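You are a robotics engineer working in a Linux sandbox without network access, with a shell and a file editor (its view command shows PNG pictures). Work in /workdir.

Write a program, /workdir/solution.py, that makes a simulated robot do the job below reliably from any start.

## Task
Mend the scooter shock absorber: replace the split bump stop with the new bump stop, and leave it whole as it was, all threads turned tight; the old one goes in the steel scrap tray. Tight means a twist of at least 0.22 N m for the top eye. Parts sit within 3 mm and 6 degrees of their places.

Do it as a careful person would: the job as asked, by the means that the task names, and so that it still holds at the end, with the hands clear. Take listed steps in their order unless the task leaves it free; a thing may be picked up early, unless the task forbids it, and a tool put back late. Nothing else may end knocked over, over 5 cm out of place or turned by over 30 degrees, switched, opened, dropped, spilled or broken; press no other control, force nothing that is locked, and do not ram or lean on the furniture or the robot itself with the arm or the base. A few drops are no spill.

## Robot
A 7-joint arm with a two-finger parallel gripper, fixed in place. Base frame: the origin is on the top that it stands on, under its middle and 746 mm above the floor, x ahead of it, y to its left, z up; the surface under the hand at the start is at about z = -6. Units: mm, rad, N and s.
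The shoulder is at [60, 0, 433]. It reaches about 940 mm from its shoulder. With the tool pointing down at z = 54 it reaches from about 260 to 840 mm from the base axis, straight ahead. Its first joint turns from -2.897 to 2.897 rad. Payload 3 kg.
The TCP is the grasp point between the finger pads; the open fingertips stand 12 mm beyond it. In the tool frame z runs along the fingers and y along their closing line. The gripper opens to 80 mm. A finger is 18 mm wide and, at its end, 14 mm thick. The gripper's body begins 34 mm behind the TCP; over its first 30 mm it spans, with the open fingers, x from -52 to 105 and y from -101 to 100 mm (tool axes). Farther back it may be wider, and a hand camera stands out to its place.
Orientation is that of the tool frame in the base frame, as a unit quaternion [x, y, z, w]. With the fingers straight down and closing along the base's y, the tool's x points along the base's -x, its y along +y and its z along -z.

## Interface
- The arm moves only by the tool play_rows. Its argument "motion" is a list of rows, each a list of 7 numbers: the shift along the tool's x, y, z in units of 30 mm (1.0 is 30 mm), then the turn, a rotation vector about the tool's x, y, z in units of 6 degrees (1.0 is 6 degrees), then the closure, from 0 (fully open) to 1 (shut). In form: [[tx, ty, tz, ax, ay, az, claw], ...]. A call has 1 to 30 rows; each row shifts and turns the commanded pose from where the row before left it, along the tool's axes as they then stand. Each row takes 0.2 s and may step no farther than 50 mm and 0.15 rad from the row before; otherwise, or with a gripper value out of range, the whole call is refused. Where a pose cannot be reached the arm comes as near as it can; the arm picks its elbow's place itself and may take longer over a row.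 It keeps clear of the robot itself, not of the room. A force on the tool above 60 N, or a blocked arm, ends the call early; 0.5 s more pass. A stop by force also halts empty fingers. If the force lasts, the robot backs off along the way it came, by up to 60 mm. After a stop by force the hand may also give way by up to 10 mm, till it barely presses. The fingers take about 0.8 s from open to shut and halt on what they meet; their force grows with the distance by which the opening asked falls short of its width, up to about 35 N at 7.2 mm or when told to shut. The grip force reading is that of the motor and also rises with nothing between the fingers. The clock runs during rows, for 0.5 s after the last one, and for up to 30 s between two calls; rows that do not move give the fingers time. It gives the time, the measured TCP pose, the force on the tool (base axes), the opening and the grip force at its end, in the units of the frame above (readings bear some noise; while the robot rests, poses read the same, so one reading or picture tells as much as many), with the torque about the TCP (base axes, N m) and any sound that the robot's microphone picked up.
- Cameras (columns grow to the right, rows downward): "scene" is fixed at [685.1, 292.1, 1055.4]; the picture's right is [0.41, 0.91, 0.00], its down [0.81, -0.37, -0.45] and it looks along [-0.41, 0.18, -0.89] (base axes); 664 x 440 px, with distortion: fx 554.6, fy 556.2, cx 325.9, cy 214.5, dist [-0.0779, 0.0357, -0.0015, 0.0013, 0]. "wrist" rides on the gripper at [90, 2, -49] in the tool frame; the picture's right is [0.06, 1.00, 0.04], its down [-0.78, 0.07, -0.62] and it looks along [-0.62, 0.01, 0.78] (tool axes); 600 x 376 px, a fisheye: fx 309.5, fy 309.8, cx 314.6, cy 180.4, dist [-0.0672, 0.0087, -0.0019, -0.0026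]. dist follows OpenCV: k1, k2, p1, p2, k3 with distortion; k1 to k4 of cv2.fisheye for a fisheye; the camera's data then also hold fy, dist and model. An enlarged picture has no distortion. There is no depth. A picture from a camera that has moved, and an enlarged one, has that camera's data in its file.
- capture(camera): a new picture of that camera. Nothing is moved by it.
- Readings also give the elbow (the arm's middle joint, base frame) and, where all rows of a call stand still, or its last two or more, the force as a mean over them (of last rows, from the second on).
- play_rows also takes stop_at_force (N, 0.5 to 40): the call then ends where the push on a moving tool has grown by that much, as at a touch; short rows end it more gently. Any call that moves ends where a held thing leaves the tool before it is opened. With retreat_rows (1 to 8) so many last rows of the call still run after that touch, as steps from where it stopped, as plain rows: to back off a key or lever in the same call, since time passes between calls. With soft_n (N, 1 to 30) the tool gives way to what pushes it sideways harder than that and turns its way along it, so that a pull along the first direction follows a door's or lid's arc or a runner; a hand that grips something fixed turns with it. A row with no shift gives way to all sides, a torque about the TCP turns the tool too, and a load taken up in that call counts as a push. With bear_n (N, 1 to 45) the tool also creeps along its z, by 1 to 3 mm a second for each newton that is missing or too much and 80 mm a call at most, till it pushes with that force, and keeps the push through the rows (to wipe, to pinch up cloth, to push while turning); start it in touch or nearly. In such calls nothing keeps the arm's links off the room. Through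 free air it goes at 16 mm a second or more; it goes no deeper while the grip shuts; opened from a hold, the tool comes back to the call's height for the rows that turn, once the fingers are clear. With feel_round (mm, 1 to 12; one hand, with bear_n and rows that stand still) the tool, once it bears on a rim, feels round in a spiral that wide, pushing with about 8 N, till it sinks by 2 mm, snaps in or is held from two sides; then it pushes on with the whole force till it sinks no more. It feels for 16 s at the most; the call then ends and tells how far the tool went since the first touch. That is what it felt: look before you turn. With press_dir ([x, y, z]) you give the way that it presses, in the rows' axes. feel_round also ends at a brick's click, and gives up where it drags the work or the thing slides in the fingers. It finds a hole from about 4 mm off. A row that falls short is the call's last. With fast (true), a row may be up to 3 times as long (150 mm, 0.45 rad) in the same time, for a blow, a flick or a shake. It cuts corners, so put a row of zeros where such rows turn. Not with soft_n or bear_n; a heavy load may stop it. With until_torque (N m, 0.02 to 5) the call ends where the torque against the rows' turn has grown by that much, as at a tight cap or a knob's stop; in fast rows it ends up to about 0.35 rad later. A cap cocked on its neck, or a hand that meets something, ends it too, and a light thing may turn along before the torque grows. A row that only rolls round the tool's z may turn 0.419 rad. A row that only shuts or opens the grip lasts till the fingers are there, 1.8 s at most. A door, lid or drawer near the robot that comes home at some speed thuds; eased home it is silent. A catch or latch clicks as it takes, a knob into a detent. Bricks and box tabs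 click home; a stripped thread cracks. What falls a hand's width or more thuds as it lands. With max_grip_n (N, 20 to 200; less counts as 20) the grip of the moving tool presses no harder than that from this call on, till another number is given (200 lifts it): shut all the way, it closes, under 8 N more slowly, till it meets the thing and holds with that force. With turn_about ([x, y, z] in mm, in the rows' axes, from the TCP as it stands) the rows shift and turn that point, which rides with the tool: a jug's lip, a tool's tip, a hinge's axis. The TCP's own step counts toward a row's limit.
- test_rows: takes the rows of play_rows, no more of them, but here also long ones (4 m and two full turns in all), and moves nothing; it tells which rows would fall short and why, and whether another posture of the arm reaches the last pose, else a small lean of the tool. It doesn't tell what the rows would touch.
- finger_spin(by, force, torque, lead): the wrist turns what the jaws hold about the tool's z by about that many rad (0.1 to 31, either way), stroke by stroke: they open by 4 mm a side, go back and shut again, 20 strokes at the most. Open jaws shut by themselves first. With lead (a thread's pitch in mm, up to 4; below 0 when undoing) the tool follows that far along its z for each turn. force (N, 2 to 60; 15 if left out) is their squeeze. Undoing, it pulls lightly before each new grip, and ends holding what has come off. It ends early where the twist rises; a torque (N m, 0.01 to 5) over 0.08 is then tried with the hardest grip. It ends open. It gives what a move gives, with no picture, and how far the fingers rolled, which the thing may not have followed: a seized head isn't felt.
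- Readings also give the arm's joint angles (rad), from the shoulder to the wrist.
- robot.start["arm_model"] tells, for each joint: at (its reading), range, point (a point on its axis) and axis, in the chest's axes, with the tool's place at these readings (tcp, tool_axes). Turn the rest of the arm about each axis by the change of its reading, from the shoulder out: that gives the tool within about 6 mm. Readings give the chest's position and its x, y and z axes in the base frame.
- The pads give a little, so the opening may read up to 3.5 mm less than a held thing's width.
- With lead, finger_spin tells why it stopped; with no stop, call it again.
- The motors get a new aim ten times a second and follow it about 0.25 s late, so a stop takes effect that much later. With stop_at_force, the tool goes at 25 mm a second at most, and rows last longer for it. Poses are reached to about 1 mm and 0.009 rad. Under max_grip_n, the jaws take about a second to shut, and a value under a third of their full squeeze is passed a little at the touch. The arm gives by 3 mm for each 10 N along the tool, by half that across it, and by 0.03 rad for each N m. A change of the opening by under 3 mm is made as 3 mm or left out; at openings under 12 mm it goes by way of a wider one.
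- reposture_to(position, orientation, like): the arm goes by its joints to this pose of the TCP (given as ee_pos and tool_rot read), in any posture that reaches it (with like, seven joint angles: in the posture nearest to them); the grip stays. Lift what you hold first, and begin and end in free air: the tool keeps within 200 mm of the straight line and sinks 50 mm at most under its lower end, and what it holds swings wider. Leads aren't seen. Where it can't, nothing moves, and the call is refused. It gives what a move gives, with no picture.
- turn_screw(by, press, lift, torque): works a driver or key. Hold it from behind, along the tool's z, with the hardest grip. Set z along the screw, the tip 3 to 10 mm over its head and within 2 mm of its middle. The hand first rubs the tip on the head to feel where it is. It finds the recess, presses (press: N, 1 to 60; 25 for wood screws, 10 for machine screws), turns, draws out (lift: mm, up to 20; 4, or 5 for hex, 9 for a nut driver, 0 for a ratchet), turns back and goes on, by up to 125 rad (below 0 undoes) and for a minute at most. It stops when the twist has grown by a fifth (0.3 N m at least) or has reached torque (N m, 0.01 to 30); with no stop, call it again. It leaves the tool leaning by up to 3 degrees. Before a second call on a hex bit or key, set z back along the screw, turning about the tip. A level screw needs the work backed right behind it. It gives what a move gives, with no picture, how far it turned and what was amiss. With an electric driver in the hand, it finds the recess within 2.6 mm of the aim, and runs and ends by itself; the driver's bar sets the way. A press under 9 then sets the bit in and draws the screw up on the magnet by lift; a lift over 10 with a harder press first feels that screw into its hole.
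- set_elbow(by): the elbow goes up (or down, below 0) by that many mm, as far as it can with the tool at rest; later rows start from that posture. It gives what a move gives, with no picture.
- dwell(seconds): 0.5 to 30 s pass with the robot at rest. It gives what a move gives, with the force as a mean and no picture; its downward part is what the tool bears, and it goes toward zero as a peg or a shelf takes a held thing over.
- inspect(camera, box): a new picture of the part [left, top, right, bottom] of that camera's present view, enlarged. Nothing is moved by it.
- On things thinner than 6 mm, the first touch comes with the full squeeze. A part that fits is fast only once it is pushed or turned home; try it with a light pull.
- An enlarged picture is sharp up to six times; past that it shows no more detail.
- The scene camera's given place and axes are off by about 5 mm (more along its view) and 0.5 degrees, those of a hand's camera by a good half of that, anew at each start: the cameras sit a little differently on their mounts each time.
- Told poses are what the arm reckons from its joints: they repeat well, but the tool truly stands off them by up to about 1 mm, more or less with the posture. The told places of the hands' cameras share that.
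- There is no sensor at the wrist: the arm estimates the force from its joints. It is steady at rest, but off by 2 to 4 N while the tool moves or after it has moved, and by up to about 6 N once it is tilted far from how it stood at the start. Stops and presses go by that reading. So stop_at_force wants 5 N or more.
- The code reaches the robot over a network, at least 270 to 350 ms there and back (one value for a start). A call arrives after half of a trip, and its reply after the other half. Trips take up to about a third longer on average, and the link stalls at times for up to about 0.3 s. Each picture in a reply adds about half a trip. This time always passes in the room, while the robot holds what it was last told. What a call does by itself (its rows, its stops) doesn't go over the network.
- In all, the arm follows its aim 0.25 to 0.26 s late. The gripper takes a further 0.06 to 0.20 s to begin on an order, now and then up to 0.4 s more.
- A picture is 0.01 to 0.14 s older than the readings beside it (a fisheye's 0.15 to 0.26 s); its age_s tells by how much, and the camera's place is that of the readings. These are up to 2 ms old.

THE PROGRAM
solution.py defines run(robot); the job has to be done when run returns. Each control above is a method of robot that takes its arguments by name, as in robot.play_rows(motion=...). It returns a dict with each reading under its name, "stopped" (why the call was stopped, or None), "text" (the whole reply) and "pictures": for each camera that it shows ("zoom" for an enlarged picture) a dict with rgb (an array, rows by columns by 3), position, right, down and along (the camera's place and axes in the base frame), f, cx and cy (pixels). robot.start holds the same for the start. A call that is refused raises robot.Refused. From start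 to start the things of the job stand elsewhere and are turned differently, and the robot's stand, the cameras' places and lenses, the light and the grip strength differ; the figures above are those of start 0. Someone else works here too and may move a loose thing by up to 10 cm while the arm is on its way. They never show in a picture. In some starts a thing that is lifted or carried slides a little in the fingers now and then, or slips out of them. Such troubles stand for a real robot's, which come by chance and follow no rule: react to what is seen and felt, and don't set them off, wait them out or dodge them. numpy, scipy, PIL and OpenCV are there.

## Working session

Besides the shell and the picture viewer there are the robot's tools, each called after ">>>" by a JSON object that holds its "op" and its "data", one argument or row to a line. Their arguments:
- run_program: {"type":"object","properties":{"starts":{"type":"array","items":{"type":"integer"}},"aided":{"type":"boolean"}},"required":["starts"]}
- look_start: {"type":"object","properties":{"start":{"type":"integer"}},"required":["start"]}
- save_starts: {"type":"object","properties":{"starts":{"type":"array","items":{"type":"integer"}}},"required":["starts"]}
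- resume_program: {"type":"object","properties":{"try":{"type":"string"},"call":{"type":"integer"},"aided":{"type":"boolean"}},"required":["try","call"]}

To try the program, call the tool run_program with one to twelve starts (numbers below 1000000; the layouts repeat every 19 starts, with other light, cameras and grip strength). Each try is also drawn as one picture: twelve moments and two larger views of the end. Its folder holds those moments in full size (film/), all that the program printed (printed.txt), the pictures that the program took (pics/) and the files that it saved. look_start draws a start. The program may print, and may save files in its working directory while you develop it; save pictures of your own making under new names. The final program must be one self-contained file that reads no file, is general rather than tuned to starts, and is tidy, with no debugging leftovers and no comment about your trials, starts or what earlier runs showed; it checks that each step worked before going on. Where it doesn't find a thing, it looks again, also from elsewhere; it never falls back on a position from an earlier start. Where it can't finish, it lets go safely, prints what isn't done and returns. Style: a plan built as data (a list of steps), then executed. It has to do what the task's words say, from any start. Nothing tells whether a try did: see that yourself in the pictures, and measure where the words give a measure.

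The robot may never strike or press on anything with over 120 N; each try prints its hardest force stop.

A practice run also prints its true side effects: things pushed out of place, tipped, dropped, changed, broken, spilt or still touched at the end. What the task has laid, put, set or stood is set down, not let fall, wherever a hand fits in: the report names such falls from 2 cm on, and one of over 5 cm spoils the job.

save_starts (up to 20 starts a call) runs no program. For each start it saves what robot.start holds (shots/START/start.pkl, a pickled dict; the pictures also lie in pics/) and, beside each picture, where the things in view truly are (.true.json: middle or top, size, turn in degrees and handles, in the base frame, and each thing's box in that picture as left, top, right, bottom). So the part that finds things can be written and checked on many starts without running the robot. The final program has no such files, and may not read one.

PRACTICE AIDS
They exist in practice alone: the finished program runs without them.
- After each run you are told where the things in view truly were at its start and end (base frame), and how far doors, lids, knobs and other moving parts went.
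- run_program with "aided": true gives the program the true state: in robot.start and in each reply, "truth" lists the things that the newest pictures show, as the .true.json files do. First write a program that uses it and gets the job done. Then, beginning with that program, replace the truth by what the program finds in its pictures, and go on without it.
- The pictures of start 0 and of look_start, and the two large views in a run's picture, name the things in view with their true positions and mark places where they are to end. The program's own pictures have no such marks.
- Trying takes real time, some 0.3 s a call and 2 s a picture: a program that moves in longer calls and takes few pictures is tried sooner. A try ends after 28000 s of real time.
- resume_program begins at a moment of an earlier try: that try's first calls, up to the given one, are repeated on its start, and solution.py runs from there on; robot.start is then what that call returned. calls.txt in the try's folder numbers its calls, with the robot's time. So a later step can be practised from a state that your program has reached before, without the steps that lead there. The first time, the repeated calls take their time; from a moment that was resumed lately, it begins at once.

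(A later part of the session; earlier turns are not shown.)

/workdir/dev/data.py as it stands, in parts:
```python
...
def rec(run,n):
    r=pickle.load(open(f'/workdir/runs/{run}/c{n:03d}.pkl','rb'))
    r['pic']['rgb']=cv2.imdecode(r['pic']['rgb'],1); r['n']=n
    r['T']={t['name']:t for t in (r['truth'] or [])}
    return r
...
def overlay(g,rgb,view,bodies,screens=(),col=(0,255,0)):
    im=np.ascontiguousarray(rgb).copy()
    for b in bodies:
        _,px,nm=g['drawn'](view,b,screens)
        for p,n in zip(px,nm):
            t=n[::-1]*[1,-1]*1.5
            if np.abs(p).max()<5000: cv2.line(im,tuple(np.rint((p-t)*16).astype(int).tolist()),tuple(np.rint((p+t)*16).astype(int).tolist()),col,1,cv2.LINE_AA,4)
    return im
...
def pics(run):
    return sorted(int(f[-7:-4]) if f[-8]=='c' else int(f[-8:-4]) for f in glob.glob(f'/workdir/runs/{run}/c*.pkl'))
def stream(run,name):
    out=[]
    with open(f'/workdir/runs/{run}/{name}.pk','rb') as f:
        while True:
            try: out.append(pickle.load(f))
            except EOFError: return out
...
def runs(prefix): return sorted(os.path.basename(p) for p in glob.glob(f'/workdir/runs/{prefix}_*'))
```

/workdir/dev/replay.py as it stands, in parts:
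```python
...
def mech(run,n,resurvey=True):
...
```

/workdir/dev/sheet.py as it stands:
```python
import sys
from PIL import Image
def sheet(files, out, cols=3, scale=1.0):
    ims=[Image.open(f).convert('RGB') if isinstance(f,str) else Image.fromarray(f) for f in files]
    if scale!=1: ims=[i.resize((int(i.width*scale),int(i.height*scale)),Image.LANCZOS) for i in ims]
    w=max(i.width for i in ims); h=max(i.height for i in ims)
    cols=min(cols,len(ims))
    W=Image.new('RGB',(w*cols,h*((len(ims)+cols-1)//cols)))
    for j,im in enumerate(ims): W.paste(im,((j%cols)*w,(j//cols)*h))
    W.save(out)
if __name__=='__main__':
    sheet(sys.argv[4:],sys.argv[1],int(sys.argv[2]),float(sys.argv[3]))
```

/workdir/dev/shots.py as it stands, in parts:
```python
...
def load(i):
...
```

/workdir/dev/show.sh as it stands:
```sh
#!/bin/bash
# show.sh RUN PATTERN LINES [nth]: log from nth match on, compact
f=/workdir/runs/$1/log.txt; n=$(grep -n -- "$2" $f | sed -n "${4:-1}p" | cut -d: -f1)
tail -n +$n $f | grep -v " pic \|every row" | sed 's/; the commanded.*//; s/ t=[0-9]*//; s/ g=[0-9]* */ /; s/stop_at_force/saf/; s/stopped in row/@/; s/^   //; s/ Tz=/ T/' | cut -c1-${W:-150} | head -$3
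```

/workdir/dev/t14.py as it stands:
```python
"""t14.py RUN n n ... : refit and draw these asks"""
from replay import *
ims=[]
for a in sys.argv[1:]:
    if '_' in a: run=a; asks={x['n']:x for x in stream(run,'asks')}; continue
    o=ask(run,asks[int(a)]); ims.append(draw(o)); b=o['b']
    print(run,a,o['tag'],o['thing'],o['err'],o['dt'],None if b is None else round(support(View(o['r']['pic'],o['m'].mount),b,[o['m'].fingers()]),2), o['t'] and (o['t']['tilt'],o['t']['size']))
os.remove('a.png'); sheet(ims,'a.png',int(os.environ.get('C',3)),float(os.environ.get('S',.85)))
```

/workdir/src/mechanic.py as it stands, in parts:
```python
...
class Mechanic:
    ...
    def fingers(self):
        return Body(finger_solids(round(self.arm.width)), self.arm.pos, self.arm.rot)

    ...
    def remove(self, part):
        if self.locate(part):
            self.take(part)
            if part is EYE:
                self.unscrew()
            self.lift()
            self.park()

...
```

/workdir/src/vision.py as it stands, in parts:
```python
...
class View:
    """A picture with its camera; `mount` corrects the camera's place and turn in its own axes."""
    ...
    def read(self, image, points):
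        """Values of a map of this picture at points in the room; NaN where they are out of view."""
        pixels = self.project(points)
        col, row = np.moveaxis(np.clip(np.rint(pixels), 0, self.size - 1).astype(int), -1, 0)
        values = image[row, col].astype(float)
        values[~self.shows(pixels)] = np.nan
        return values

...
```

```bash
cd /workdir && W=150 dev/show.sh 015_start17 "STEP take off the stop ring" 70 1 | grep -v "saf=10\|NONE\|> " | head -44; cd dev; python3 - <<'E'
from replay import *
run='015_start17'
A=[a for a in stream(run,'asks') if a['tag']!='TABLE'][:17]
for a in A: print(a['n'],a['tag'],a['thing'],np.array(pickle.load(open(f'/workdir/runs/{run}/c{a["n"]:03d}.pkl','rb'))['q']))
E
```

```text
# STEP take off the stop ring call 216 free_run 20.764753317117265
217 [16] p=[361.3,332.5,217.5] y=-132.4 tl=0.1 F=[-0.5,1.9,0.8] T0.26 w=48.2 
# ROD[-0.1,0.7,1.2] steel stop ring err [-0.7,0.0,-0.2] yaw 40.4 tilt 0.5 (0.98, 1.0) true [361,333,131] yaw 40 tilt 0
# CHOSE [360.3,333.0,143.3] twist 0.0 lean 0.0 open 45 room 88 
220 [6] p=[361.1,332.5,199.8] y=-132.2 tl=0.1 F=[-0.7,1.1,0.7] T0.23 w=45.2 
225 [1] max_grip_n=30.0 p=[360.3,332.7,143.5] y=-131.7 tl=0.3 F=[0.4,1.1,-0.3] T0.3 w=23.8 
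226 [13] saf=25 p=[360.1,332.5,201.9] y=-131.8 tl=0.4 F=[0.4,0.0,0.5] T-0.05 w=23.5 
# CHOSE [439.6,203.5,17.8] twist 0.56 lean -0.01 open 44 room 16 
# DROP at row 9 of 26
228 [11] p=[427.4,224.1,218.7] y=-122.0 tl=0.1 F=[0.2,1.1,0.2] T0.16 w=37.5 heard: thud
# FAILED in park (dev drop)
# STEPFAIL take off the stop ring (dev drop)
229 [1] p=[426.9,224.9,218.8] y=-122.1 tl=0.0 F=[0.3,2.1,0.2] T0.15 w=44.5 
230 [4] p=[427.4,224.8,270.3] y=-122.1 tl=0.1 F=[0.5,1.1,0.5] T-0.06 w=44.5 
# STEP take off the stop ring call 230 free_run 20.764753317117265
231 [9] p=[360.9,333.4,218.3] y=-132.2 tl=0.4 F=[0.2,1.2,1.8] T0.04 w=44.5 
233 [14] p=[448.5,431.4,399.4] y=-132.3 tl=28.6 F=[0.4,-0.7,1.2] T0.07 w=44.5 
# TABLE scrap tray err [0.2,4.2,-2.6] yaw 150.9 tilt 0.0 (0.98, 1.0) true [604,475,10] yaw 151 tilt 0
# TABLE new bump stop err [-1.6,4.5,-0.6] yaw -0.6 tilt 0.0 (0.72, 0.93) true [543,405,7] yaw 171 tilt 0
# TABLE top eye err [-0.6,1.6,-2.3] yaw -144.7 tilt 92.8 (0.88, 0.81) true [396,10,10] yaw -145 tilt 93
# TABLE top plate err [-1.1,2.4,-1.8] yaw -0.7 tilt 0.0 (0.98, 1.0) true [496,280,4] yaw 23 tilt 0
# TABLE coil spring err [-0.5,0.9,-2.2] yaw 89.8 tilt 90.0 (0.88, 0.9) true [400,112,21] yaw -1 tilt 90
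# TABLE dust sleeve err [-1.8,1.7,-0.6] yaw -1.9 tilt 0.0 (0.79, 1.0) true [348,187,33] yaw 52 tilt 0
# TABLE steel stop ring err [-1.5,1.6,-2.8] yaw 2.0 tilt 0.0 (0.96, 1.0) true [381,202,3] yaw -88 tilt 0
# STEP put the split bump stop in the scrap tray call 242 free_run 20.764753317117265
243 [15] p=[360.1,332.7,218.5] y=-132.4 tl=0.0 F=[0.3,0.8,0.5] T0.15 w=44.5 
# ROD[-1.4,2.3,3.2] split bump stop err [-2.0,1.6,2.2] yaw 47.5 tilt 1.0 (0.87, 0.97) true [361,333,116] yaw 40 tilt 0
# CHOSE [359.1,334.7,131.1] twist 1.05 lean 0.5 open 46 room 78 
246 [19] p=[359.0,335.1,200.1] y=-71.9 tl=28.6 F=[0.3,-1.3,-1.4] T0.25 w=44.5 
251 [1] max_grip_n=20.0 p=[359.4,335.8,131.6] y=-71.6 tl=29.0 F=[-0.8,3.8,1.8] T0.24 w=24.0 
252 [17] saf=25 p=[359.5,334.5,207.3] y=-71.6 tl=28.5 F=[-0.1,-0.4,-0.4] T-0.15 w=23.5 
# CHOSE [601.4,474.3,28.0] twist 0.33 lean 0.0 open 40 room 53 
# DROP at row 2 of 29
254 [4] p=[359.9,335.4,229.1] y=-71.7 tl=21.6 F=[-0.2,0.4,-0.5] T-0.13 w=37.5 
# STEPFAIL put the split bump stop in the scrap tray (dev drop)
255 [1] p=[359.3,334.5,229.0] y=-71.8 tl=21.5 F=[0.4,-0.3,-0.8] T0.05 w=44.5 
256 [4] p=[359.2,334.9,269.6] y=-71.8 tl=21.5 F=[0.0,-0.6,-0.1] T-0.09 w=44.5 
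# STEP put the split bump stop in the scrap tray call 256 free_run 20.764753317117265
257 [15] p=[360.3,331.9,217.3] y=-132.1 tl=0.1 F=[0.0,1.5,1.0] T0.25 w=44.5 
# ROD[-1.1,2.2,2.9] split bump stop err [-1.7,2.5,1.9] yaw 37.1 tilt 0.5 (0.87, 0.95) true [361,332,116] yaw -25 tilt 0
# CHOSE [359.4,334.5,130.8] twist 1.05 lean 0.5 open 46 room 78 
260 [19] p=[359.2,333.8,199.5] y=-72.0 tl=28.5 F=[0.5,-1.1,-0.1] T0.1 w=44.5 
265 [1] max_grip_n=20.0 p=[359.2,335.8,131.6] y=-71.5 tl=29.2 F=[0.8,1.7,-0.5] T0.25 w=24.2 
266 [17] saf=25 p=[358.6,335.1,207.6] y=-71.5 tl=29.2 F=[-0.2,-0.8,-0.8] T-0.02 w=23.8 
34 ROD top eye [ 0.6  0.1  0.3  2.6 -0.   0.5  0. ]
101 ROD top eye [ 0.3  0.1  0.5  2.6 -0.1  0.5  0. ]
115 ROD top eye [-0.   0.1  0.8  2.6 -0.2  0.5  0.1]
134 ROD top eye [ 0.2  0.1  0.6  2.6 -0.1  0.5  0.1]
148 ROD top eye [-0.1  0.1  0.9  2.6 -0.2  0.5  0.1]
157 ROD top plate [-0.1  0.2  0.9  2.6 -0.4  0.5  0.3]
168 HAND top plate [ 0.1  0.8  0.3  2.1 -0.8  0.3  0.6]
176 ROD coil spring [-0.1  0.2  0.9  2.6 -0.4  0.5  0.3]
190 ROD coil spring [-0.2  0.2  1.   2.6 -0.4  0.5  0.3]
199 ROD dust sleeve [-0.3  0.3  1.   2.6 -0.5  0.5  0.4]
210 HAND dust sleeve [-0.3  0.5  0.6  2.7 -1.4  0.3  0.6]
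218 ROD steel stop ring [-0.3  0.3  1.1  2.5 -0.5  0.5  0.4]
232 ROD steel stop ring [-1.2 -0.3  2.1  2.5  0.5  0.5 -0.4]
244 ROD split bump stop [-1.1 -0.3  2.   2.5  0.6  0.5 -0.4]
258 ROD split bump stop [-1.1 -0.4  2.   2.5  0.7  0.6 -0.5]
286 HAND split bump stop [-1.9 -1.   2.4  2.   0.9  1.1 -0.4]
333 HAND new bump stop [-1.  -0.4  2.   2.5  0.6  0.6 -0.5]
```

```bash
cd /workdir/dev; cat > t16.py <<'E'
from replay import *
run='015_start17'
W=[(n,r) for n in pics(run) for r in [rec(run,n)] if r['kind']=='wrist']
print([(n,r['width']) for n,r in W][:12])
ims=[]
for n in (168,210,286,333):
    m,r=mech(run,n,False); v=View(r['pic'],m.mount); ims.append(overlay(g,r['pic']['rgb'],v,[m.fingers()],(),(255,0,255)))
    print(n,(v.position-m.arm.pos)@m.arm.rot)
os.remove('a.png'); sheet(ims,'a.png',4,.65)
# posture vs error for parts seated on the rod
rows=[]
for run in runs('014')+runs('015'):
    L=open(f'/workdir/runs/{run}/log.txt').read().split('\n'); out=[]
    for i,l in enumerate(L):
        mm=re.match(r'   # ROD\[.*?\] (.*) err (\[.*?\]).*true',l)
        if mm and mm[1] in('top eye','top plate','steel stop ring','dust sleeve'):
            n=int(L[i-1].split()[0]); r=pickle.load(open(f'/workdir/runs/{run}/c{n:03d}.pkl','rb')); out.append([r['q'][2],*eval(mm[2])])
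    out=np.array(out); a=out[:,0]<1.6
    print(run,len(out),a.sum(),out[a,1:].mean(0) if a.any() else '',out[~a,1:].mean(0) if (~a).any() else '','first/last',out[:3,1:].mean(0),out[-3:,1:].mean(0))
E
python3 t16.py
```

```text
[(2, 80.0), (4, 80.0), (6, 80.0), (23, 80.0), (150, 45.2), (154, 45.2), (192, 59.0), (234, 44.5)]
168 [ 92.1   6.6 -49.8]
210 [ 91.6   6.5 -49.5]
286 [ 92.4   6.6 -49. ]
333 [ 92.1   6.6 -49.2]
014_start0 11 5 [-0.6 -0.5 -0.1] [-0.3 -0.2 -0. ] first/last [-0.6 -0.5 -0.1] [-0.6 -0.4 -0.2]
014_start10 11 11 [0.  1.  0.2]  first/last [0.  1.2 0.4] [0.  1.2 0.2]
014_start11 13 13 [0.  0.2 0.1]  first/last [0.1 0.4 0.2] [0.1 0.4 0.3]
014_start13 13 13 [ 0.1 -0.3 -0.5]  first/last [ 0.  -0.2 -0.4] [ 0.1 -0.1 -0.6]
014_start14 5 4 [ 0.   1.  -0.2] [-0.5  0.9 -0.2] first/last [-0.2  1.   0. ] [-0.   1.  -0.4]
014_start15 11 11 [ 0.5 -0.1 -0.5]  first/last [ 0.6 -0.2 -0.4] [ 0.6 -0.  -0.2]
014_start18 13 13 [ 0.4 -1.5 -0.7]  first/last [ 0.2 -1.5 -0.9] [ 0.4 -1.6 -0.2]
014_start3 11 11 [-0.2 -0.  -0.2]  first/last [-0.2  0.  -0.1] [-0.2  0.3  0.1]
014_start4 7 7 [ 0.1 -0.4 -0.3]  first/last [ 0.1 -0.6 -0.2] [ 0.1 -0.2 -0.5]
014_start6 11 11 [0.2 0.  0.4]  first/last [0.2 0.2 0.5] [0.3 0.1 0.5]
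014_start8 11 11 [-0.1  0.3 -0.1]  first/last [ 0.   0.4 -0.2] [ 0.1  0.7 -0.2]
014_start9 6 4 [-1.2 -0.2 -0.7] [-1.3 -0.7 -0.3] first/last [-1.2 -0.2 -0.7] [-1.3 -0.5 -0.5]
015_start1 4 4 [ 0.  -0.2 -0.3]  first/last [ 0.  -0.1 -0.3] [ 0.  -0.1 -0.5]
015_start12 5 5 [ 0.3  0.1 -0.3]  first/last [0.5 0.1 0. ] [ 0.2  0.2 -0.5]
015_start14 13 13 [ 0.1  0.6 -0. ]  first/last [0.  0.7 0.2] [0.4 0.7 0. ]
015_start15 4 4 [ 0.5 -0.1 -0.4]  first/last [ 0.5 -0.  -0.4] [ 0.5 -0.2 -0.6]
015_start16 4 4 [-0.7  0.1 -1. ]  first/last [-0.7  0.1 -0.8] [-0.6  0.1 -1. ]
015_start17 7 7 [-0.5 -0.1 -0.8]  first/last [-0.6 -0.1 -0.9] [-0.5 -0.  -0.7]
015_start2 11 5 [0.4 1.1 0.3] [-0.3  1.3  0.4] first/last [0.1 1.3 0.2] [0.5 1.2 0.3]
015_start3 12 7 [-0.1 -0.2 -0.2] [-0.1  0.  -0.6] first/last [-0.1  0.  -0.4] [-0.  -0.  -0.7]
015_start4 5 4 [ 0.1 -0.2 -0.4] [ 0.  -0.2 -0.2] first/last [ 0.1 -0.5 -0.3] [ 0.  -0.1 -0.4]
015_start5 4 2 [ 0.1  0.  -0.2] [ 0.1  0.2 -0.3] first/last [ 0.1  0.1 -0.1] [ 0.1  0.2 -0.3]
015_start7 4 3 [ 0.1  0.4 -0.4] [-0.5  0.7 -0.5] first/last [ 0.1  0.4 -0.4] [-0.2  0.5 -0.5]
015_start9 13 13 [-0.9 -0.1 -0.1]  first/last [-1.  -0.1 -0. ] [-0.8 -0.2 -0.1]
```

View /workdir/dev/a.png

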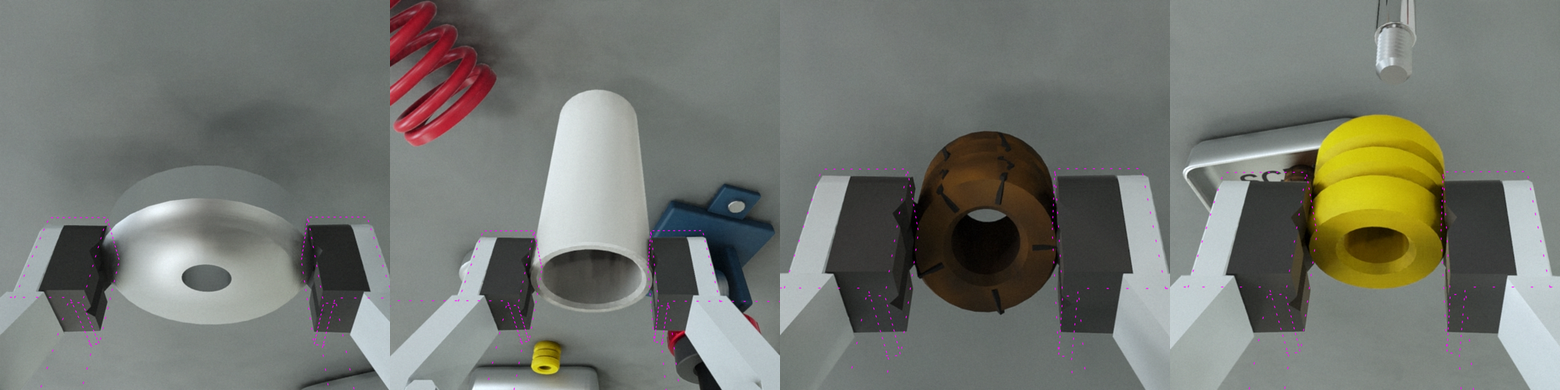

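```bash
cd /workdir/dev; cat > t17.py <<'E'
from replay import *
for run in sum([runs(p) for p in sys.argv[1:]],[]):
    q=lambda n:pickle.load(open(f'/workdir/runs/{run}/c{n:03d}.pkl','rb'))['q']
    A=[a for a in stream(run,'asks') if a['tag']=='ROD']
    print(run[4:],' '.join(f'{q(n)[2]:.1f}' for n in pics(run)[:9]),'|',' '.join(f"{q(a['n'])[2]:.1f}" for a in A[:17]))
E
python3 t17.py 014; python3 t17.py 015 | tail -8
```

```text
start0 0.3 0.1 0.2 0.5 0.5 0.4 0.3 0.2 0.3 | 0.6 1.2 1.2 1.3 2.0 1.8 1.8 1.8 1.8 1.8 1.8 1.6 2.2 2.0 1.5
start10 -0.1 -0.1 -0.1 0.1 0.2 0.2 0.2 0.2 0.3 | 0.5 0.9 1.0 0.6 0.6 0.6 0.6 0.6 0.7 0.7 0.7 0.8 0.6 0.7 0.6
start11 -0.2 -0.3 -0.3 -0.2 -0.1 -0.0 0.1 0.2 0.2 | 0.3 0.5 0.5 0.6 0.6 0.7 0.7 0.7 0.7 0.7 0.8 0.8 0.8 0.8 0.8 0.8 0.6
start13 -0.2 -0.2 -0.2 -0.1 -0.2 -0.0 0.1 0.3 0.3 | 0.1 0.3 0.3 0.3 0.3 0.4 0.4 0.5 0.4 0.5 0.5 0.5 0.6 0.6 0.7 0.6 0.7
start14 0.6 0.6 0.6 0.6 0.6 0.8 1.0 1.3 1.4 | 0.8 0.9 0.9 2.2 2.2 0.9 0.9 0.8 0.8
start15 0.2 0.1 0.2 0.4 0.4 0.3 0.5 0.6 0.6 | 0.6 0.6 0.8 0.9 0.8 0.7 0.7 0.7 0.6 0.6 0.6 0.7 0.8 0.9 1.0 0.9 0.9
start18 0.0 -0.0 -0.0 0.1 0.0 0.2 0.3 0.4 0.4 | 0.3 0.7 0.7 0.8 0.8 0.8 0.8 0.8 0.8 0.8 0.8 0.9 0.9 0.9 0.7 0.8 0.8
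start3 0.4 0.3 0.4 0.6 0.6 0.6 0.5 0.5 0.6 | 0.8 0.9 0.9 1.0 0.3 0.3 0.3 0.3 0.2 0.2 0.2 0.3 0.2 0.6 0.6
start4 -0.0 -0.2 -0.1 0.2 0.3 0.1 -0.2 -0.4 -0.1 | 0.2 0.8 0.8 0.9 1.2 1.2 1.2 1.2 1.3 1.1 1.2 1.4 1.4 1.6
start6 0.1 0.0 0.0 0.1 -0.0 0.2 0.4 0.6 0.5 | 0.4 0.4 0.4 0.4 0.4 0.5 0.7 0.7 0.7 0.7 0.7 0.8 0.7 0.7 0.8
start8 0.2 0.1 0.1 0.3 0.3 0.3 0.3 0.3 0.4 | 0.5 0.8 0.8 0.9 0.9 0.9 0.9 0.9 0.8 0.8 0.8 1.0 1.0 1.1 1.1
start9 0.5 0.4 0.4 0.6 0.7 0.7 0.6 0.5 0.6 | 1.0 1.0 1.1 1.1 1.2 2.1 2.1 2.1 2.1 2.1
start16 0.2 0.1 0.2 0.5 0.6 0.3 0.1 -0.2 0.1 | 0.4 0.1 0.0 0.1 0.0 0.1 -0.0 -0.0 -0.1 -0.0 -0.0 0.2
start17 -0.1 -0.1 -0.1 0.1 0.1 0.1 0.2 0.2 0.2 | 0.3 0.5 0.8 0.6 0.9 0.9 0.9 1.0 1.0 1.1 2.1 2.0 2.0 2.0 1.9 1.9 1.9
start2 0.5 0.3 0.4 0.7 0.8 0.6 0.5 0.3 0.5 | 0.8 1.8 1.8 2.0 1.2 1.1 1.9 1.8 1.9 1.8 1.8 1.8 1.9 1.6 2.2 1.0 0.8
start3 0.4 0.3 0.4 0.6 0.7 0.6 0.5 0.5 0.6 | 0.9 1.1 1.0 1.0 1.1 1.2 1.2 1.1 1.1 1.1 2.0 2.0 1.8 1.8 1.8 2.2 2.1
start4 -0.1 -0.2 -0.1 0.2 0.3 0.1 -0.2 -0.4 -0.1 | 0.2 0.7 0.8 1.0 1.2 1.3 1.7 2.0 1.7 1.2 0.4 -0.2 -0.1 0.3 0.4 0.4 0.4
start5 0.5 0.3 0.4 0.7 0.8 0.6 0.3 0.1 0.4 | 0.7 1.7 1.7 1.7 1.6 1.6 1.7 1.7 1.7 1.7
start7 0.0 -0.1 -0.0 0.3 0.3 0.1 -0.1 -0.3 -0.1 | 0.3 0.6 0.7 0.8 0.9 1.0 1.1 1.2 1.6 1.7
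start9 0.5 0.4 0.4 0.6 0.7 0.7 0.6 0.6 0.7 | 1.0 1.0 1.0 1.1 1.1 1.1 1.1 1.1 1.0 1.1 1.1 1.1 1.1 1.2 1.3 1.2 0.8
```

```bash
cd /workdir; show(){ grep -B$3 "STEPFAIL.*$2" runs/$1/log.txt | grep "# TABLE\|CHOSE" | sed 's/^   # //' | head -${4:-14} | cut -c1-130; echo; }; show 015_start3 "does not stay" 40 12; show 015_start4 "does not stay" 60 22;  grep "TABLE steel stop" runs/015_start16/log.txt | cut -c6-110 | uniq -c | head -12
```

```text
TABLE top eye NONE true [285,574,2] yaw 136 tilt 93
TABLE scrap tray err [0.1,-2.3,-0.5] yaw 129.0 tilt 0.0 (0.98, 1.0) true [359,527,3] yaw -50 tilt 0
TABLE split bump stop err [-0.4,0.2,-1.8] yaw -1.5 tilt 0.0 (0.83, 0.82) true [370,535,3] yaw 24 tilt 0
TABLE top eye err [-0.4,0.2,1.4] yaw 136.3 tilt 92.8 (0.93, 0.73) true [285,574,2] yaw 136 tilt 93
CHOSE [284.4,574.0,5.0] twist 1.18 lean 0.0 open 67 room 9 ASKEW
TABLE top eye NONE true [285,574,2] yaw 136 tilt 93
TABLE scrap tray err [-0.8,-1.0,-0.4] yaw 128.8 tilt 0.0 (0.99, 1.0) true [359,527,3] yaw -50 tilt 0
TABLE split bump stop err [-0.5,0.3,-1.9] yaw -1.4 tilt 0.0 (0.83, 0.82) true [370,535,3] yaw 24 tilt 0
TABLE top eye err [-0.4,0.2,1.1] yaw 136.3 tilt 92.8 (0.9, 0.73) true [285,574,2] yaw 136 tilt 93
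CHOSE [284.4,574.0,5.0] twist 1.18 lean 0.0 open 67 room 8 ASKEW
TABLE top eye NONE true [285,574,2] yaw 136 tilt 93
TABLE scrap tray err [-0.5,-0.7,-0.4] yaw 132.6 tilt 0.0 (0.98, 1.0) true [359,527,3] yaw -50 tilt 0

TABLE top eye err [337.0,-21.2,15.2] yaw 99.3 tilt 0.0 (0.69, 0.93) unseen
CHOSE [399.3,53.5,8.5] twist 0.89 lean 0.7 open 45 room 15 
TABLE steel stop ring NONE unseen
TABLE scrap tray err [508.0,320.7,2.9] yaw 103.8 tilt 0.0 (0.98, 1.0) unseen
TABLE top plate err [371.2,161.5,-3.7] yaw 1.8 tilt 0.0 (0.91, 0.96) unseen
TABLE coil spring err [329.8,220.2,13.7] yaw 170.3 tilt 90.0 (0.71, 0.75) unseen
TABLE dust sleeve err [457.4,191.1,25.3] yaw 1.2 tilt 0.0 (0.82, 1.0) unseen
TABLE split bump stop err [518.3,325.2,2.0] yaw -0.1 tilt 0.0 (0.86, 0.88) unseen
TABLE steel stop ring NONE unseen
TABLE steel stop ring NONE unseen
TABLE steel stop ring err [399.1,53.6,3.8] yaw 59.9 tilt 90.0 (0.86, 0.99) unseen
TABLE top eye err [337.5,-21.2,15.0] yaw -84.0 tilt 0.0 (0.74, 0.94) unseen
CHOSE [399.1,53.6,8.5] twist 0.89 lean 0.7 open 45 room 15 
TABLE steel stop ring NONE unseen
TABLE scrap tray err [508.3,320.6,2.9] yaw 103.8 tilt 0.0 (0.98, 1.0) unseen
TABLE top plate err [371.4,161.4,-3.6] yaw 1.7 tilt 0.0 (0.91, 0.95) unseen
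TABLE coil spring err [329.9,220.4,13.6] yaw 169.6 tilt 90.0 (0.67, 0.72) unseen
TABLE dust sleeve err [457.5,191.1,25.7] yaw 4.7 tilt 0.0 (0.8, 1.0) unseen
TABLE split bump stop err [518.6,325.0,2.0] yaw -0.1 tilt 0.0 (0.86, 0.9) unseen
TABLE steel stop ring NONE unseen
TABLE steel stop ring NONE unseen
TABLE steel stop ring err [399.3,53.4,3.9] yaw 60.4 tilt 90.0 (0.9, 0.95) unseen

      2 TABLE steel stop ring NONE true [394,-87,11] yaw -29 tilt 0
      1 TABLE steel stop ring err [-2.3,-4.1,-11.2] yaw 0.6 tilt 0.0 (0.92, 1.0) true [394,-87,11] yaw -29 tilt 0
     65 TABLE steel stop ring NONE true [394,-87,11] yaw -29 tilt 0
      1 TABLE steel stop ring err [173.8,328.2,-3.7] yaw 140.5 tilt 90.0 (0.77, 1.0) true [394,-87,11] yaw -29 ti
     41 TABLE steel stop ring NONE true [394,-87,11] yaw -29 tilt 0
      1 TABLE steel stop ring err [-1.2,-4.3,-11.2] yaw 0.4 tilt 0.0 (0.93, 1.0) true [394,-87,11] yaw -29 tilt 0
      2 TABLE steel stop ring NONE true [394,-87,11] yaw -29 tilt 0
      1 TABLE steel stop ring err [-2.3,-3.9,-11.1] yaw 0.6 tilt 0.0 (0.92, 1.0) true [394,-87,11] yaw -29 tilt 0
     19 TABLE steel stop ring NONE true [394,-87,11] yaw -29 tilt 0
      1 TABLE steel stop ring err [-1.3,-4.7,-11.0] yaw 1.7 tilt 0.0 (0.93, 1.0) true [394,-87,11] yaw -29 tilt 0
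     19 TABLE steel stop ring NONE true [394,-87,11] yaw -29 tilt 0
      1 TABLE steel stop ring err [-1.5,-4.7,-10.8] yaw -1.3 tilt 0.0 (0.93, 1.0) true [394,-87,11] yaw -29 tilt 
```

```bash
cd /workdir/dev; cat > nones.py <<'E'
"""nones.py PREFIX: close looks (right after CHOSE+move, or after let_go) that found nothing, and bad fits"""
from data import *
for run in sum([runs(p) for p in sys.argv[1:]],[]):
    L=open(f'/workdir/runs/{run}/log.txt').read().split('\n'); z=0; out=[]
    for i,l in enumerate(L):
        m=re.search(r' p=\[.*?,.*?,(.*?)\]',l)
        if m: z=float(m[1])
        if l.startswith(('   # TABLE','   # HAND','   # ROD')):
            n=L[i-1].split()[0]; name=re.search(r'(top eye|top plate|spring|sleeve|ring|split|new|tray)',l)[1].split()[-1]
            e=re.search(r'err (\[.*?\]).* tilt (\S+) .*true .*tilt (\S+)',l)
            if 'NONE' in l and z<300 and 'TABLE' in l: out.append(f'{n}:{name}:none')
            elif ' None ' in l: out.append(f'{n}:{name}:handnone')
            elif e:
                err=np.linalg.norm(eval(e[1])); dt=abs(float(e[2])-float(e[3]))
                if name not in('eye','plate'): dt=min(dt,abs(180-float(e[2])-float(e[3])))
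                if err>(9 if z>300 else 5) or dt>8: out.append(f'{n}:{name}:{"far" if z>300 else l[5]}{err:.0f}/{dt:.0f}')
    print(run,*out[:14],len(out))
E
python3 nones.py 015
```

```text
015_start1 0
015_start12 0
015_start14 0
015_start15 0
015_start16 192:ring:far12/0 241:ring:none 400:ring:far371/90 404:ring:none 496:ring:far12/0 500:ring:none 512:ring:far12/0 518:ring:none 559:ring:far12/0 563:ring:none 606:ring:far12/0 610:ring:none 624:ring:far12/0 630:ring:none 16
015_start17 269:tray:T10/0 272:tray:T6/0 275:tray:T10/0 278:tray:T7/0 281:tray:T10/0 312:tray:T9/0 319:split:T9/0 394:new:H6/2 631:new:H8/1 637:new:T5/0 756:new:H7/8 839:new:H6/0 12
015_start2 0
015_start3 450:eye:none 458:eye:none 466:eye:none 474:eye:none 482:eye:none 492:eye:none 6
015_start4 110:eye:far8/86 154:eye:far9/86 201:eye:far9/86 251:eye:far8/86 303:ring:none 319:ring:none 335:ring:none 351:ring:none 367:ring:none 449:eye:far9/86 458:sleeve:none 470:eye:far9/86 513:eye:far8/86 556:eye:far8/86 16
015_start5 254:tray:none 301:split:handnone 2
015_start7 177:eye:far11/86 1
015_start9 113:eye:H6/5 1
```

```bash
cd /workdir/dev; C=4 S=.65 python3 t14.py 015_start16 192 241 400 015_start17 269 272 015_start3 450 015_start4 110 303 458 015_start5 254 015_start7 177 015_start9 113 | cut -c1-120
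```

```text
015_start16 192 TABLE steel stop ring [ 3.2 -3.5 11.3] 0.0 0.92 (0, [25.0, 24.0, 10.0])
015_start16 241 TABLE steel stop ring None None None (0, [25.0, 24.0, 10.0])
015_start16 400 TABLE steel stop ring [-250.   274.2    3.8] 89.99999999999999 0.86 (0, [25.0, 24.0, 10.0])
015_start17 269 TABLE scrap tray [7.8 5.  3.2] 0.0 0.8 (0, [129.0, 98.0, 24.0])
015_start17 272 TABLE scrap tray [-4.3  4.   2.4] 0.0 0.86 (0, [129.0, 98.0, 24.0])
015_start3 450 TABLE top eye None None None (93, [30.0, 24.0, 46.0])
015_start4 110 TABLE top eye [ 3.  -1.2 -7.9] 85.99999914622636 0.76 (86, [31.0, 24.0, 47.0])
015_start4 303 TABLE steel stop ring None None None None
015_start4 458 TABLE dust sleeve None None None None
015_start5 254 TABLE scrap tray None None None (12, [128.0, 93.0, 23.0])
015_start7 177 TABLE top eye [ 6.9  2.4 -7.5] 86.0 0.56 (86, [28.0, 22.0, 44.0])
015_start9 113 HAND top eye [ 4.1  0.2 -4.1] 4.6830403801268226 0.76 (0, [30.0, 24.0, 47.0])
```

View /workdir/dev/a.png

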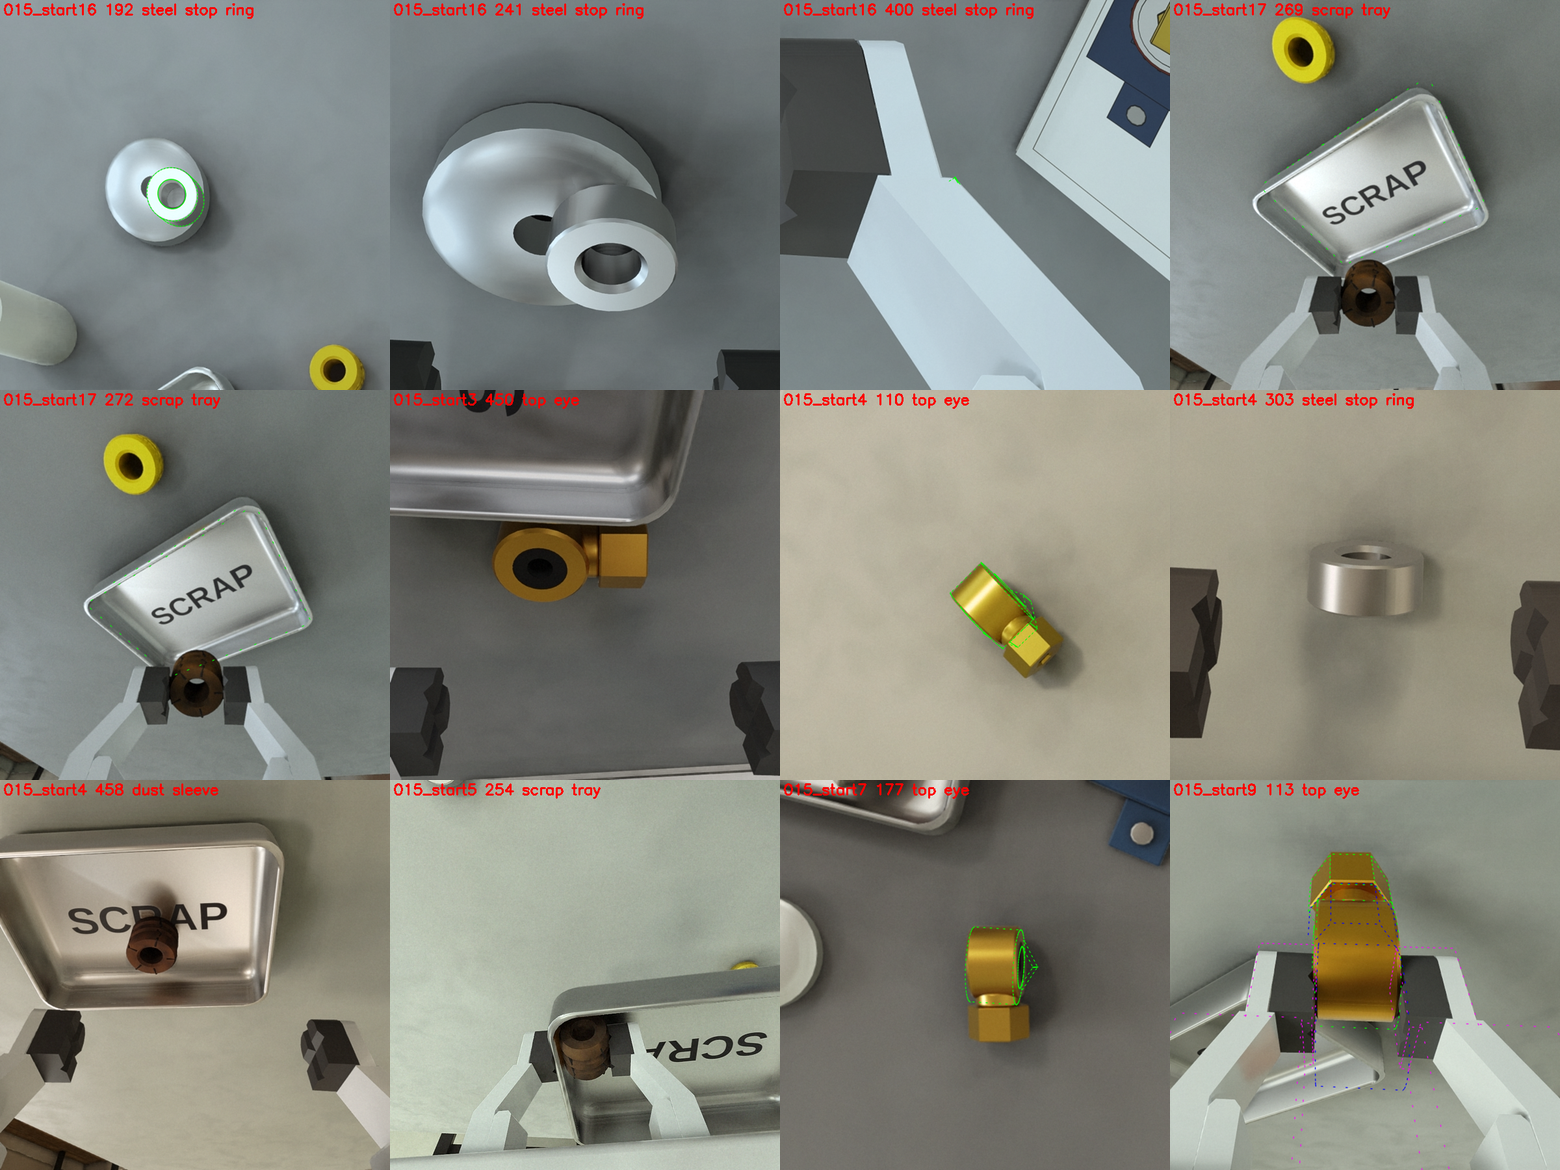

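```bash
cd /workdir && wc -l src/*.py && cat src/arm.py
```

```text
  209 src/arm.py
  143 src/bench.py
  556 src/mechanic.py
   76 src/things.py
  350 src/vision.py
 1334 total
"""Replaces the split bump stop of a scooter shock absorber.

The absorber is surveyed with the wrist camera, taken apart down to the bump stop, and built up
again with the new stop. Things are found by fitting simple solids to the edges in the pictures.
PLAN, at the end, lists the steps. Lengths are in mm and angles in rad.
"""
import heapq
from contextlib import suppress
from copy import copy
from dataclasses import dataclass
from functools import cache, cached_property
from itertools import islice, product
from typing import NamedTuple

import cv2
import numpy as np
from scipy import ndimage
from scipy.spatial.transform import Rotation

AHEAD, LEFT, UP = np.eye(3)
FINGERTIP = 12.0
PALM = 37.4
FULL_OPENING = 80.0


class Failed(Exception):
    """A step did not work."""


class Slipped(Failed):
    """The held part has left the fingers."""


def unit(v):
    return v / (np.linalg.norm(v, axis=-1, keepdims=True) + 1e-12)


def turn(rotvec):
    return Rotation.from_rotvec(rotvec).as_matrix()


def rotvec(matrix):
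    return Rotation.from_matrix(matrix).as_rotvec()


def wrap(angle, middle=0.0, period=2 * np.pi):
    return (angle - middle + period / 2) % period - period / 2 + middle


def heading(angle):
    return np.stack([np.cos(angle), np.sin(angle), np.zeros_like(angle)], axis=-1)


def bearing(vector):
    return np.arctan2(vector[1], vector[0])


def at_height(point, z):
    return np.array([point[0], point[1], z], float)


def apart(one, other):
    """The level distance between points."""
    return np.linalg.norm((one - other)[..., :2], axis=-1)


def hand_rot(yaw, lean=0.0):
    """Fingers down with the camera on the side `yaw`; a lean lifts the camera over them."""
    return turn(UP * yaw) @ np.diag([1.0, -1.0, -1.0]) @ turn(LEFT * lean)


def hand_yaw(rot):
    return np.arctan2(rot[0, 1], -rot[1, 1])


def lean_for(upward):
    """The hand's lean at which a direction in the tool's axes points up."""
    return np.arctan2(upward[0], -upward[2])


class Arm:
    """Moves the hand to poses in the base frame and keeps track of the commanded pose."""

    MID_TWIST = 0.785
    STILL = (np.zeros(3), np.zeros(3))

    def __init__(self, robot):
        self.robot = robot
        self.reading = robot.start
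        self.aim_pos, self.aim_rot = self.pos, self.rot
        self.opening = FULL_OPENING
        self.holding = False
        self.shoulder = np.add(robot.start["arm_model"]["point"][0], robot.start["chest position"])

    @property
    def pos(self):
        return np.array(self.reading["ee_pos"], float)

    @property
    def rot(self):
        return Rotation.from_quat(self.reading["tool_rot"]).as_matrix()

    @property
    def width(self):
        return self.reading["width"]

    @property
    def torque(self):
        """The torque on the hand about the upright."""
        return self.reading["ft_torque"][2]

    def rest_yaw(self, point):
        """The yaw at which the camera is on the robot's side of the hand."""
        return bearing(point - self.shoulder) + np.pi

    def twist(self, point, yaw):
        """How far the wrist is turned from its rest, within the range of the last joint."""
        return wrap(yaw - self.rest_yaw(point), self.MID_TWIST)

    def rows(self, steps):
        claw = 1.0 - self.opening / FULL_OPENING
        return [np.r_[shift / 30.0, spin / np.radians(6.0), claw].tolist() for shift, spin in steps]

    def steps(self, poses, speed, spin, rest):
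        """Steps of (shift, turn) through (position, rotation) poses; long ones swing round the shoulder."""
        steps, pos, rot = [], self.aim_pos, self.aim_rot
        for goal in poses:
            ends = []
            for end_pos, end_rot in ((pos, rot), goal):
                yaw, lean, swing = hand_yaw(end_rot), lean_for(end_rot[2]), self.rest_yaw(end_pos)
                yaw = swing + self.twist(end_pos, yaw)
                swing *= apart(pos, goal[0]) > 250.0
                ends.append(np.r_[turn(-UP * swing) @ (end_pos - self.shoulder), swing,
                                  yaw, lean, rotvec(hand_rot(yaw, lean).T @ end_rot)])
            way = ends[1] - ends[0]
            length = np.linalg.norm([*way[:3], way[3] * max(np.linalg.norm(end[:2]) for end in ends)])
            count = int(np.ceil(max(length / speed, np.linalg.norm(way[4:]) / spin) - 1e-6))
            for state in np.linspace(*ends, count + 1)[1:]:
                next_pos = self.shoulder + turn(UP * state[3]) @ state[:3]
                next_rot = hand_rot(*state[4:6]) @ turn(state[6:])
                steps.append((rot.T @ (next_pos - pos), rotvec(rot.T @ next_rot)))
                pos, rot = next_pos, next_rot
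            steps += [self.STILL] * (rest if count else 0)
        return steps or [self.STILL]

    def play(self, steps, **options):
        """Plays steps; returns why they were stopped, or None."""
        for first in range(0, len(steps), 30):
            batch = steps[first:first + 30]
            self.reading = self.robot.play_rows(motion=self.rows(batch), **options)
            path = [(self.aim_pos, self.aim_rot)]
            for shift, spin in batch:
                pos, rot = path[-1]
                path += [(pos + rot @ shift * part, rot @ turn(spin * part)) for part in np.linspace(0.05, 1, 20)]
            stopped, text, pos, rot = self.reading["stopped"], self.reading["text"], self.pos, self.rot
            if "out of reach" in text:
                stopped = stopped or "out of reach"
            if "measured one" in text or "out of reach" in text or "bear_n" in options:
                self.aim_pos, self.aim_rot = pos, rot
            elif stopped:
                self.aim_pos, self.aim_rot = min(path, key=lambda pose: np.hypot(
                    np.linalg.norm(pose[0] - pos), 100 * np.linalg.norm(pose[1] - rot)))
            else:
                self.aim_pos, self.aim_rot = path[-1]
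            if self.holding and (self.width < 6.0 or "left the tool" in text):
                self.holding = False
                raise Slipped("the part slipped out of the fingers")
            if stopped:
                return stopped
        return None

    def move(self, *poses, speed=35.0, spin=0.14, rest=1, **options):
        return self.play(self.steps(poses, speed, spin, rest), **options)

    def reaches(self, *poses):
        ways = (self.steps(poses, 35.0 * coarse, 0.14 * coarse, 0) for coarse in np.arange(1.0, 9.0, 0.25))
        rows = self.rows(next(steps for steps in ways if len(steps) <= 30))
        return "every row is in reach" in self.robot.test_rows(motion=rows)["text"]

    def shift(self, by, **options):
        return self.move((self.aim_pos + by, self.aim_rot), **options)

    def sink(self, z, force, speed=3.0):
        """Goes straight down to a height; tells whether something was touched on the way."""
        return bool(self.shift(UP * (z - self.pos[2]), speed=speed, stop_at_force=force))

    def close_in(self, pos, rot):
        """Comes down on a pose in short stages, making up for what the arm's friction leaves over."""
        shift, spin = np.zeros(3), np.zeros(3)
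        for gap in (10.0, 5.0, 0.0):
            if self.move((pos + UP * gap + shift, turn(spin) @ rot), speed=5.0, stop_at_force=10):
                raise Failed("the hand met something on its way down")
            shift += pos + UP * gap - self.pos
            spin += rotvec(rot @ self.rot.T)

    def roll(self, angle, sink=0.0, spin=0.4, **options):
        """Turns about the fingers' axis, clockwise as seen from the wrist."""
        count = max(1, int(np.ceil(abs(angle) / spin)))
        return self.play([(UP * sink * (i == 0), UP * angle / count) for i in range(count)], **options)

    def jaws(self, *openings, **options):
        """Sets the jaws to one opening after the other."""
        self.holding, rows = False, []
        for opening in openings:
            self.opening = min(opening, FULL_OPENING)
            rows += self.rows([self.STILL])
        self.reading = self.robot.play_rows(motion=rows, **options)
        if self.reading["stopped"]:
            self.aim_pos, self.aim_rot = self.pos, self.rot
```

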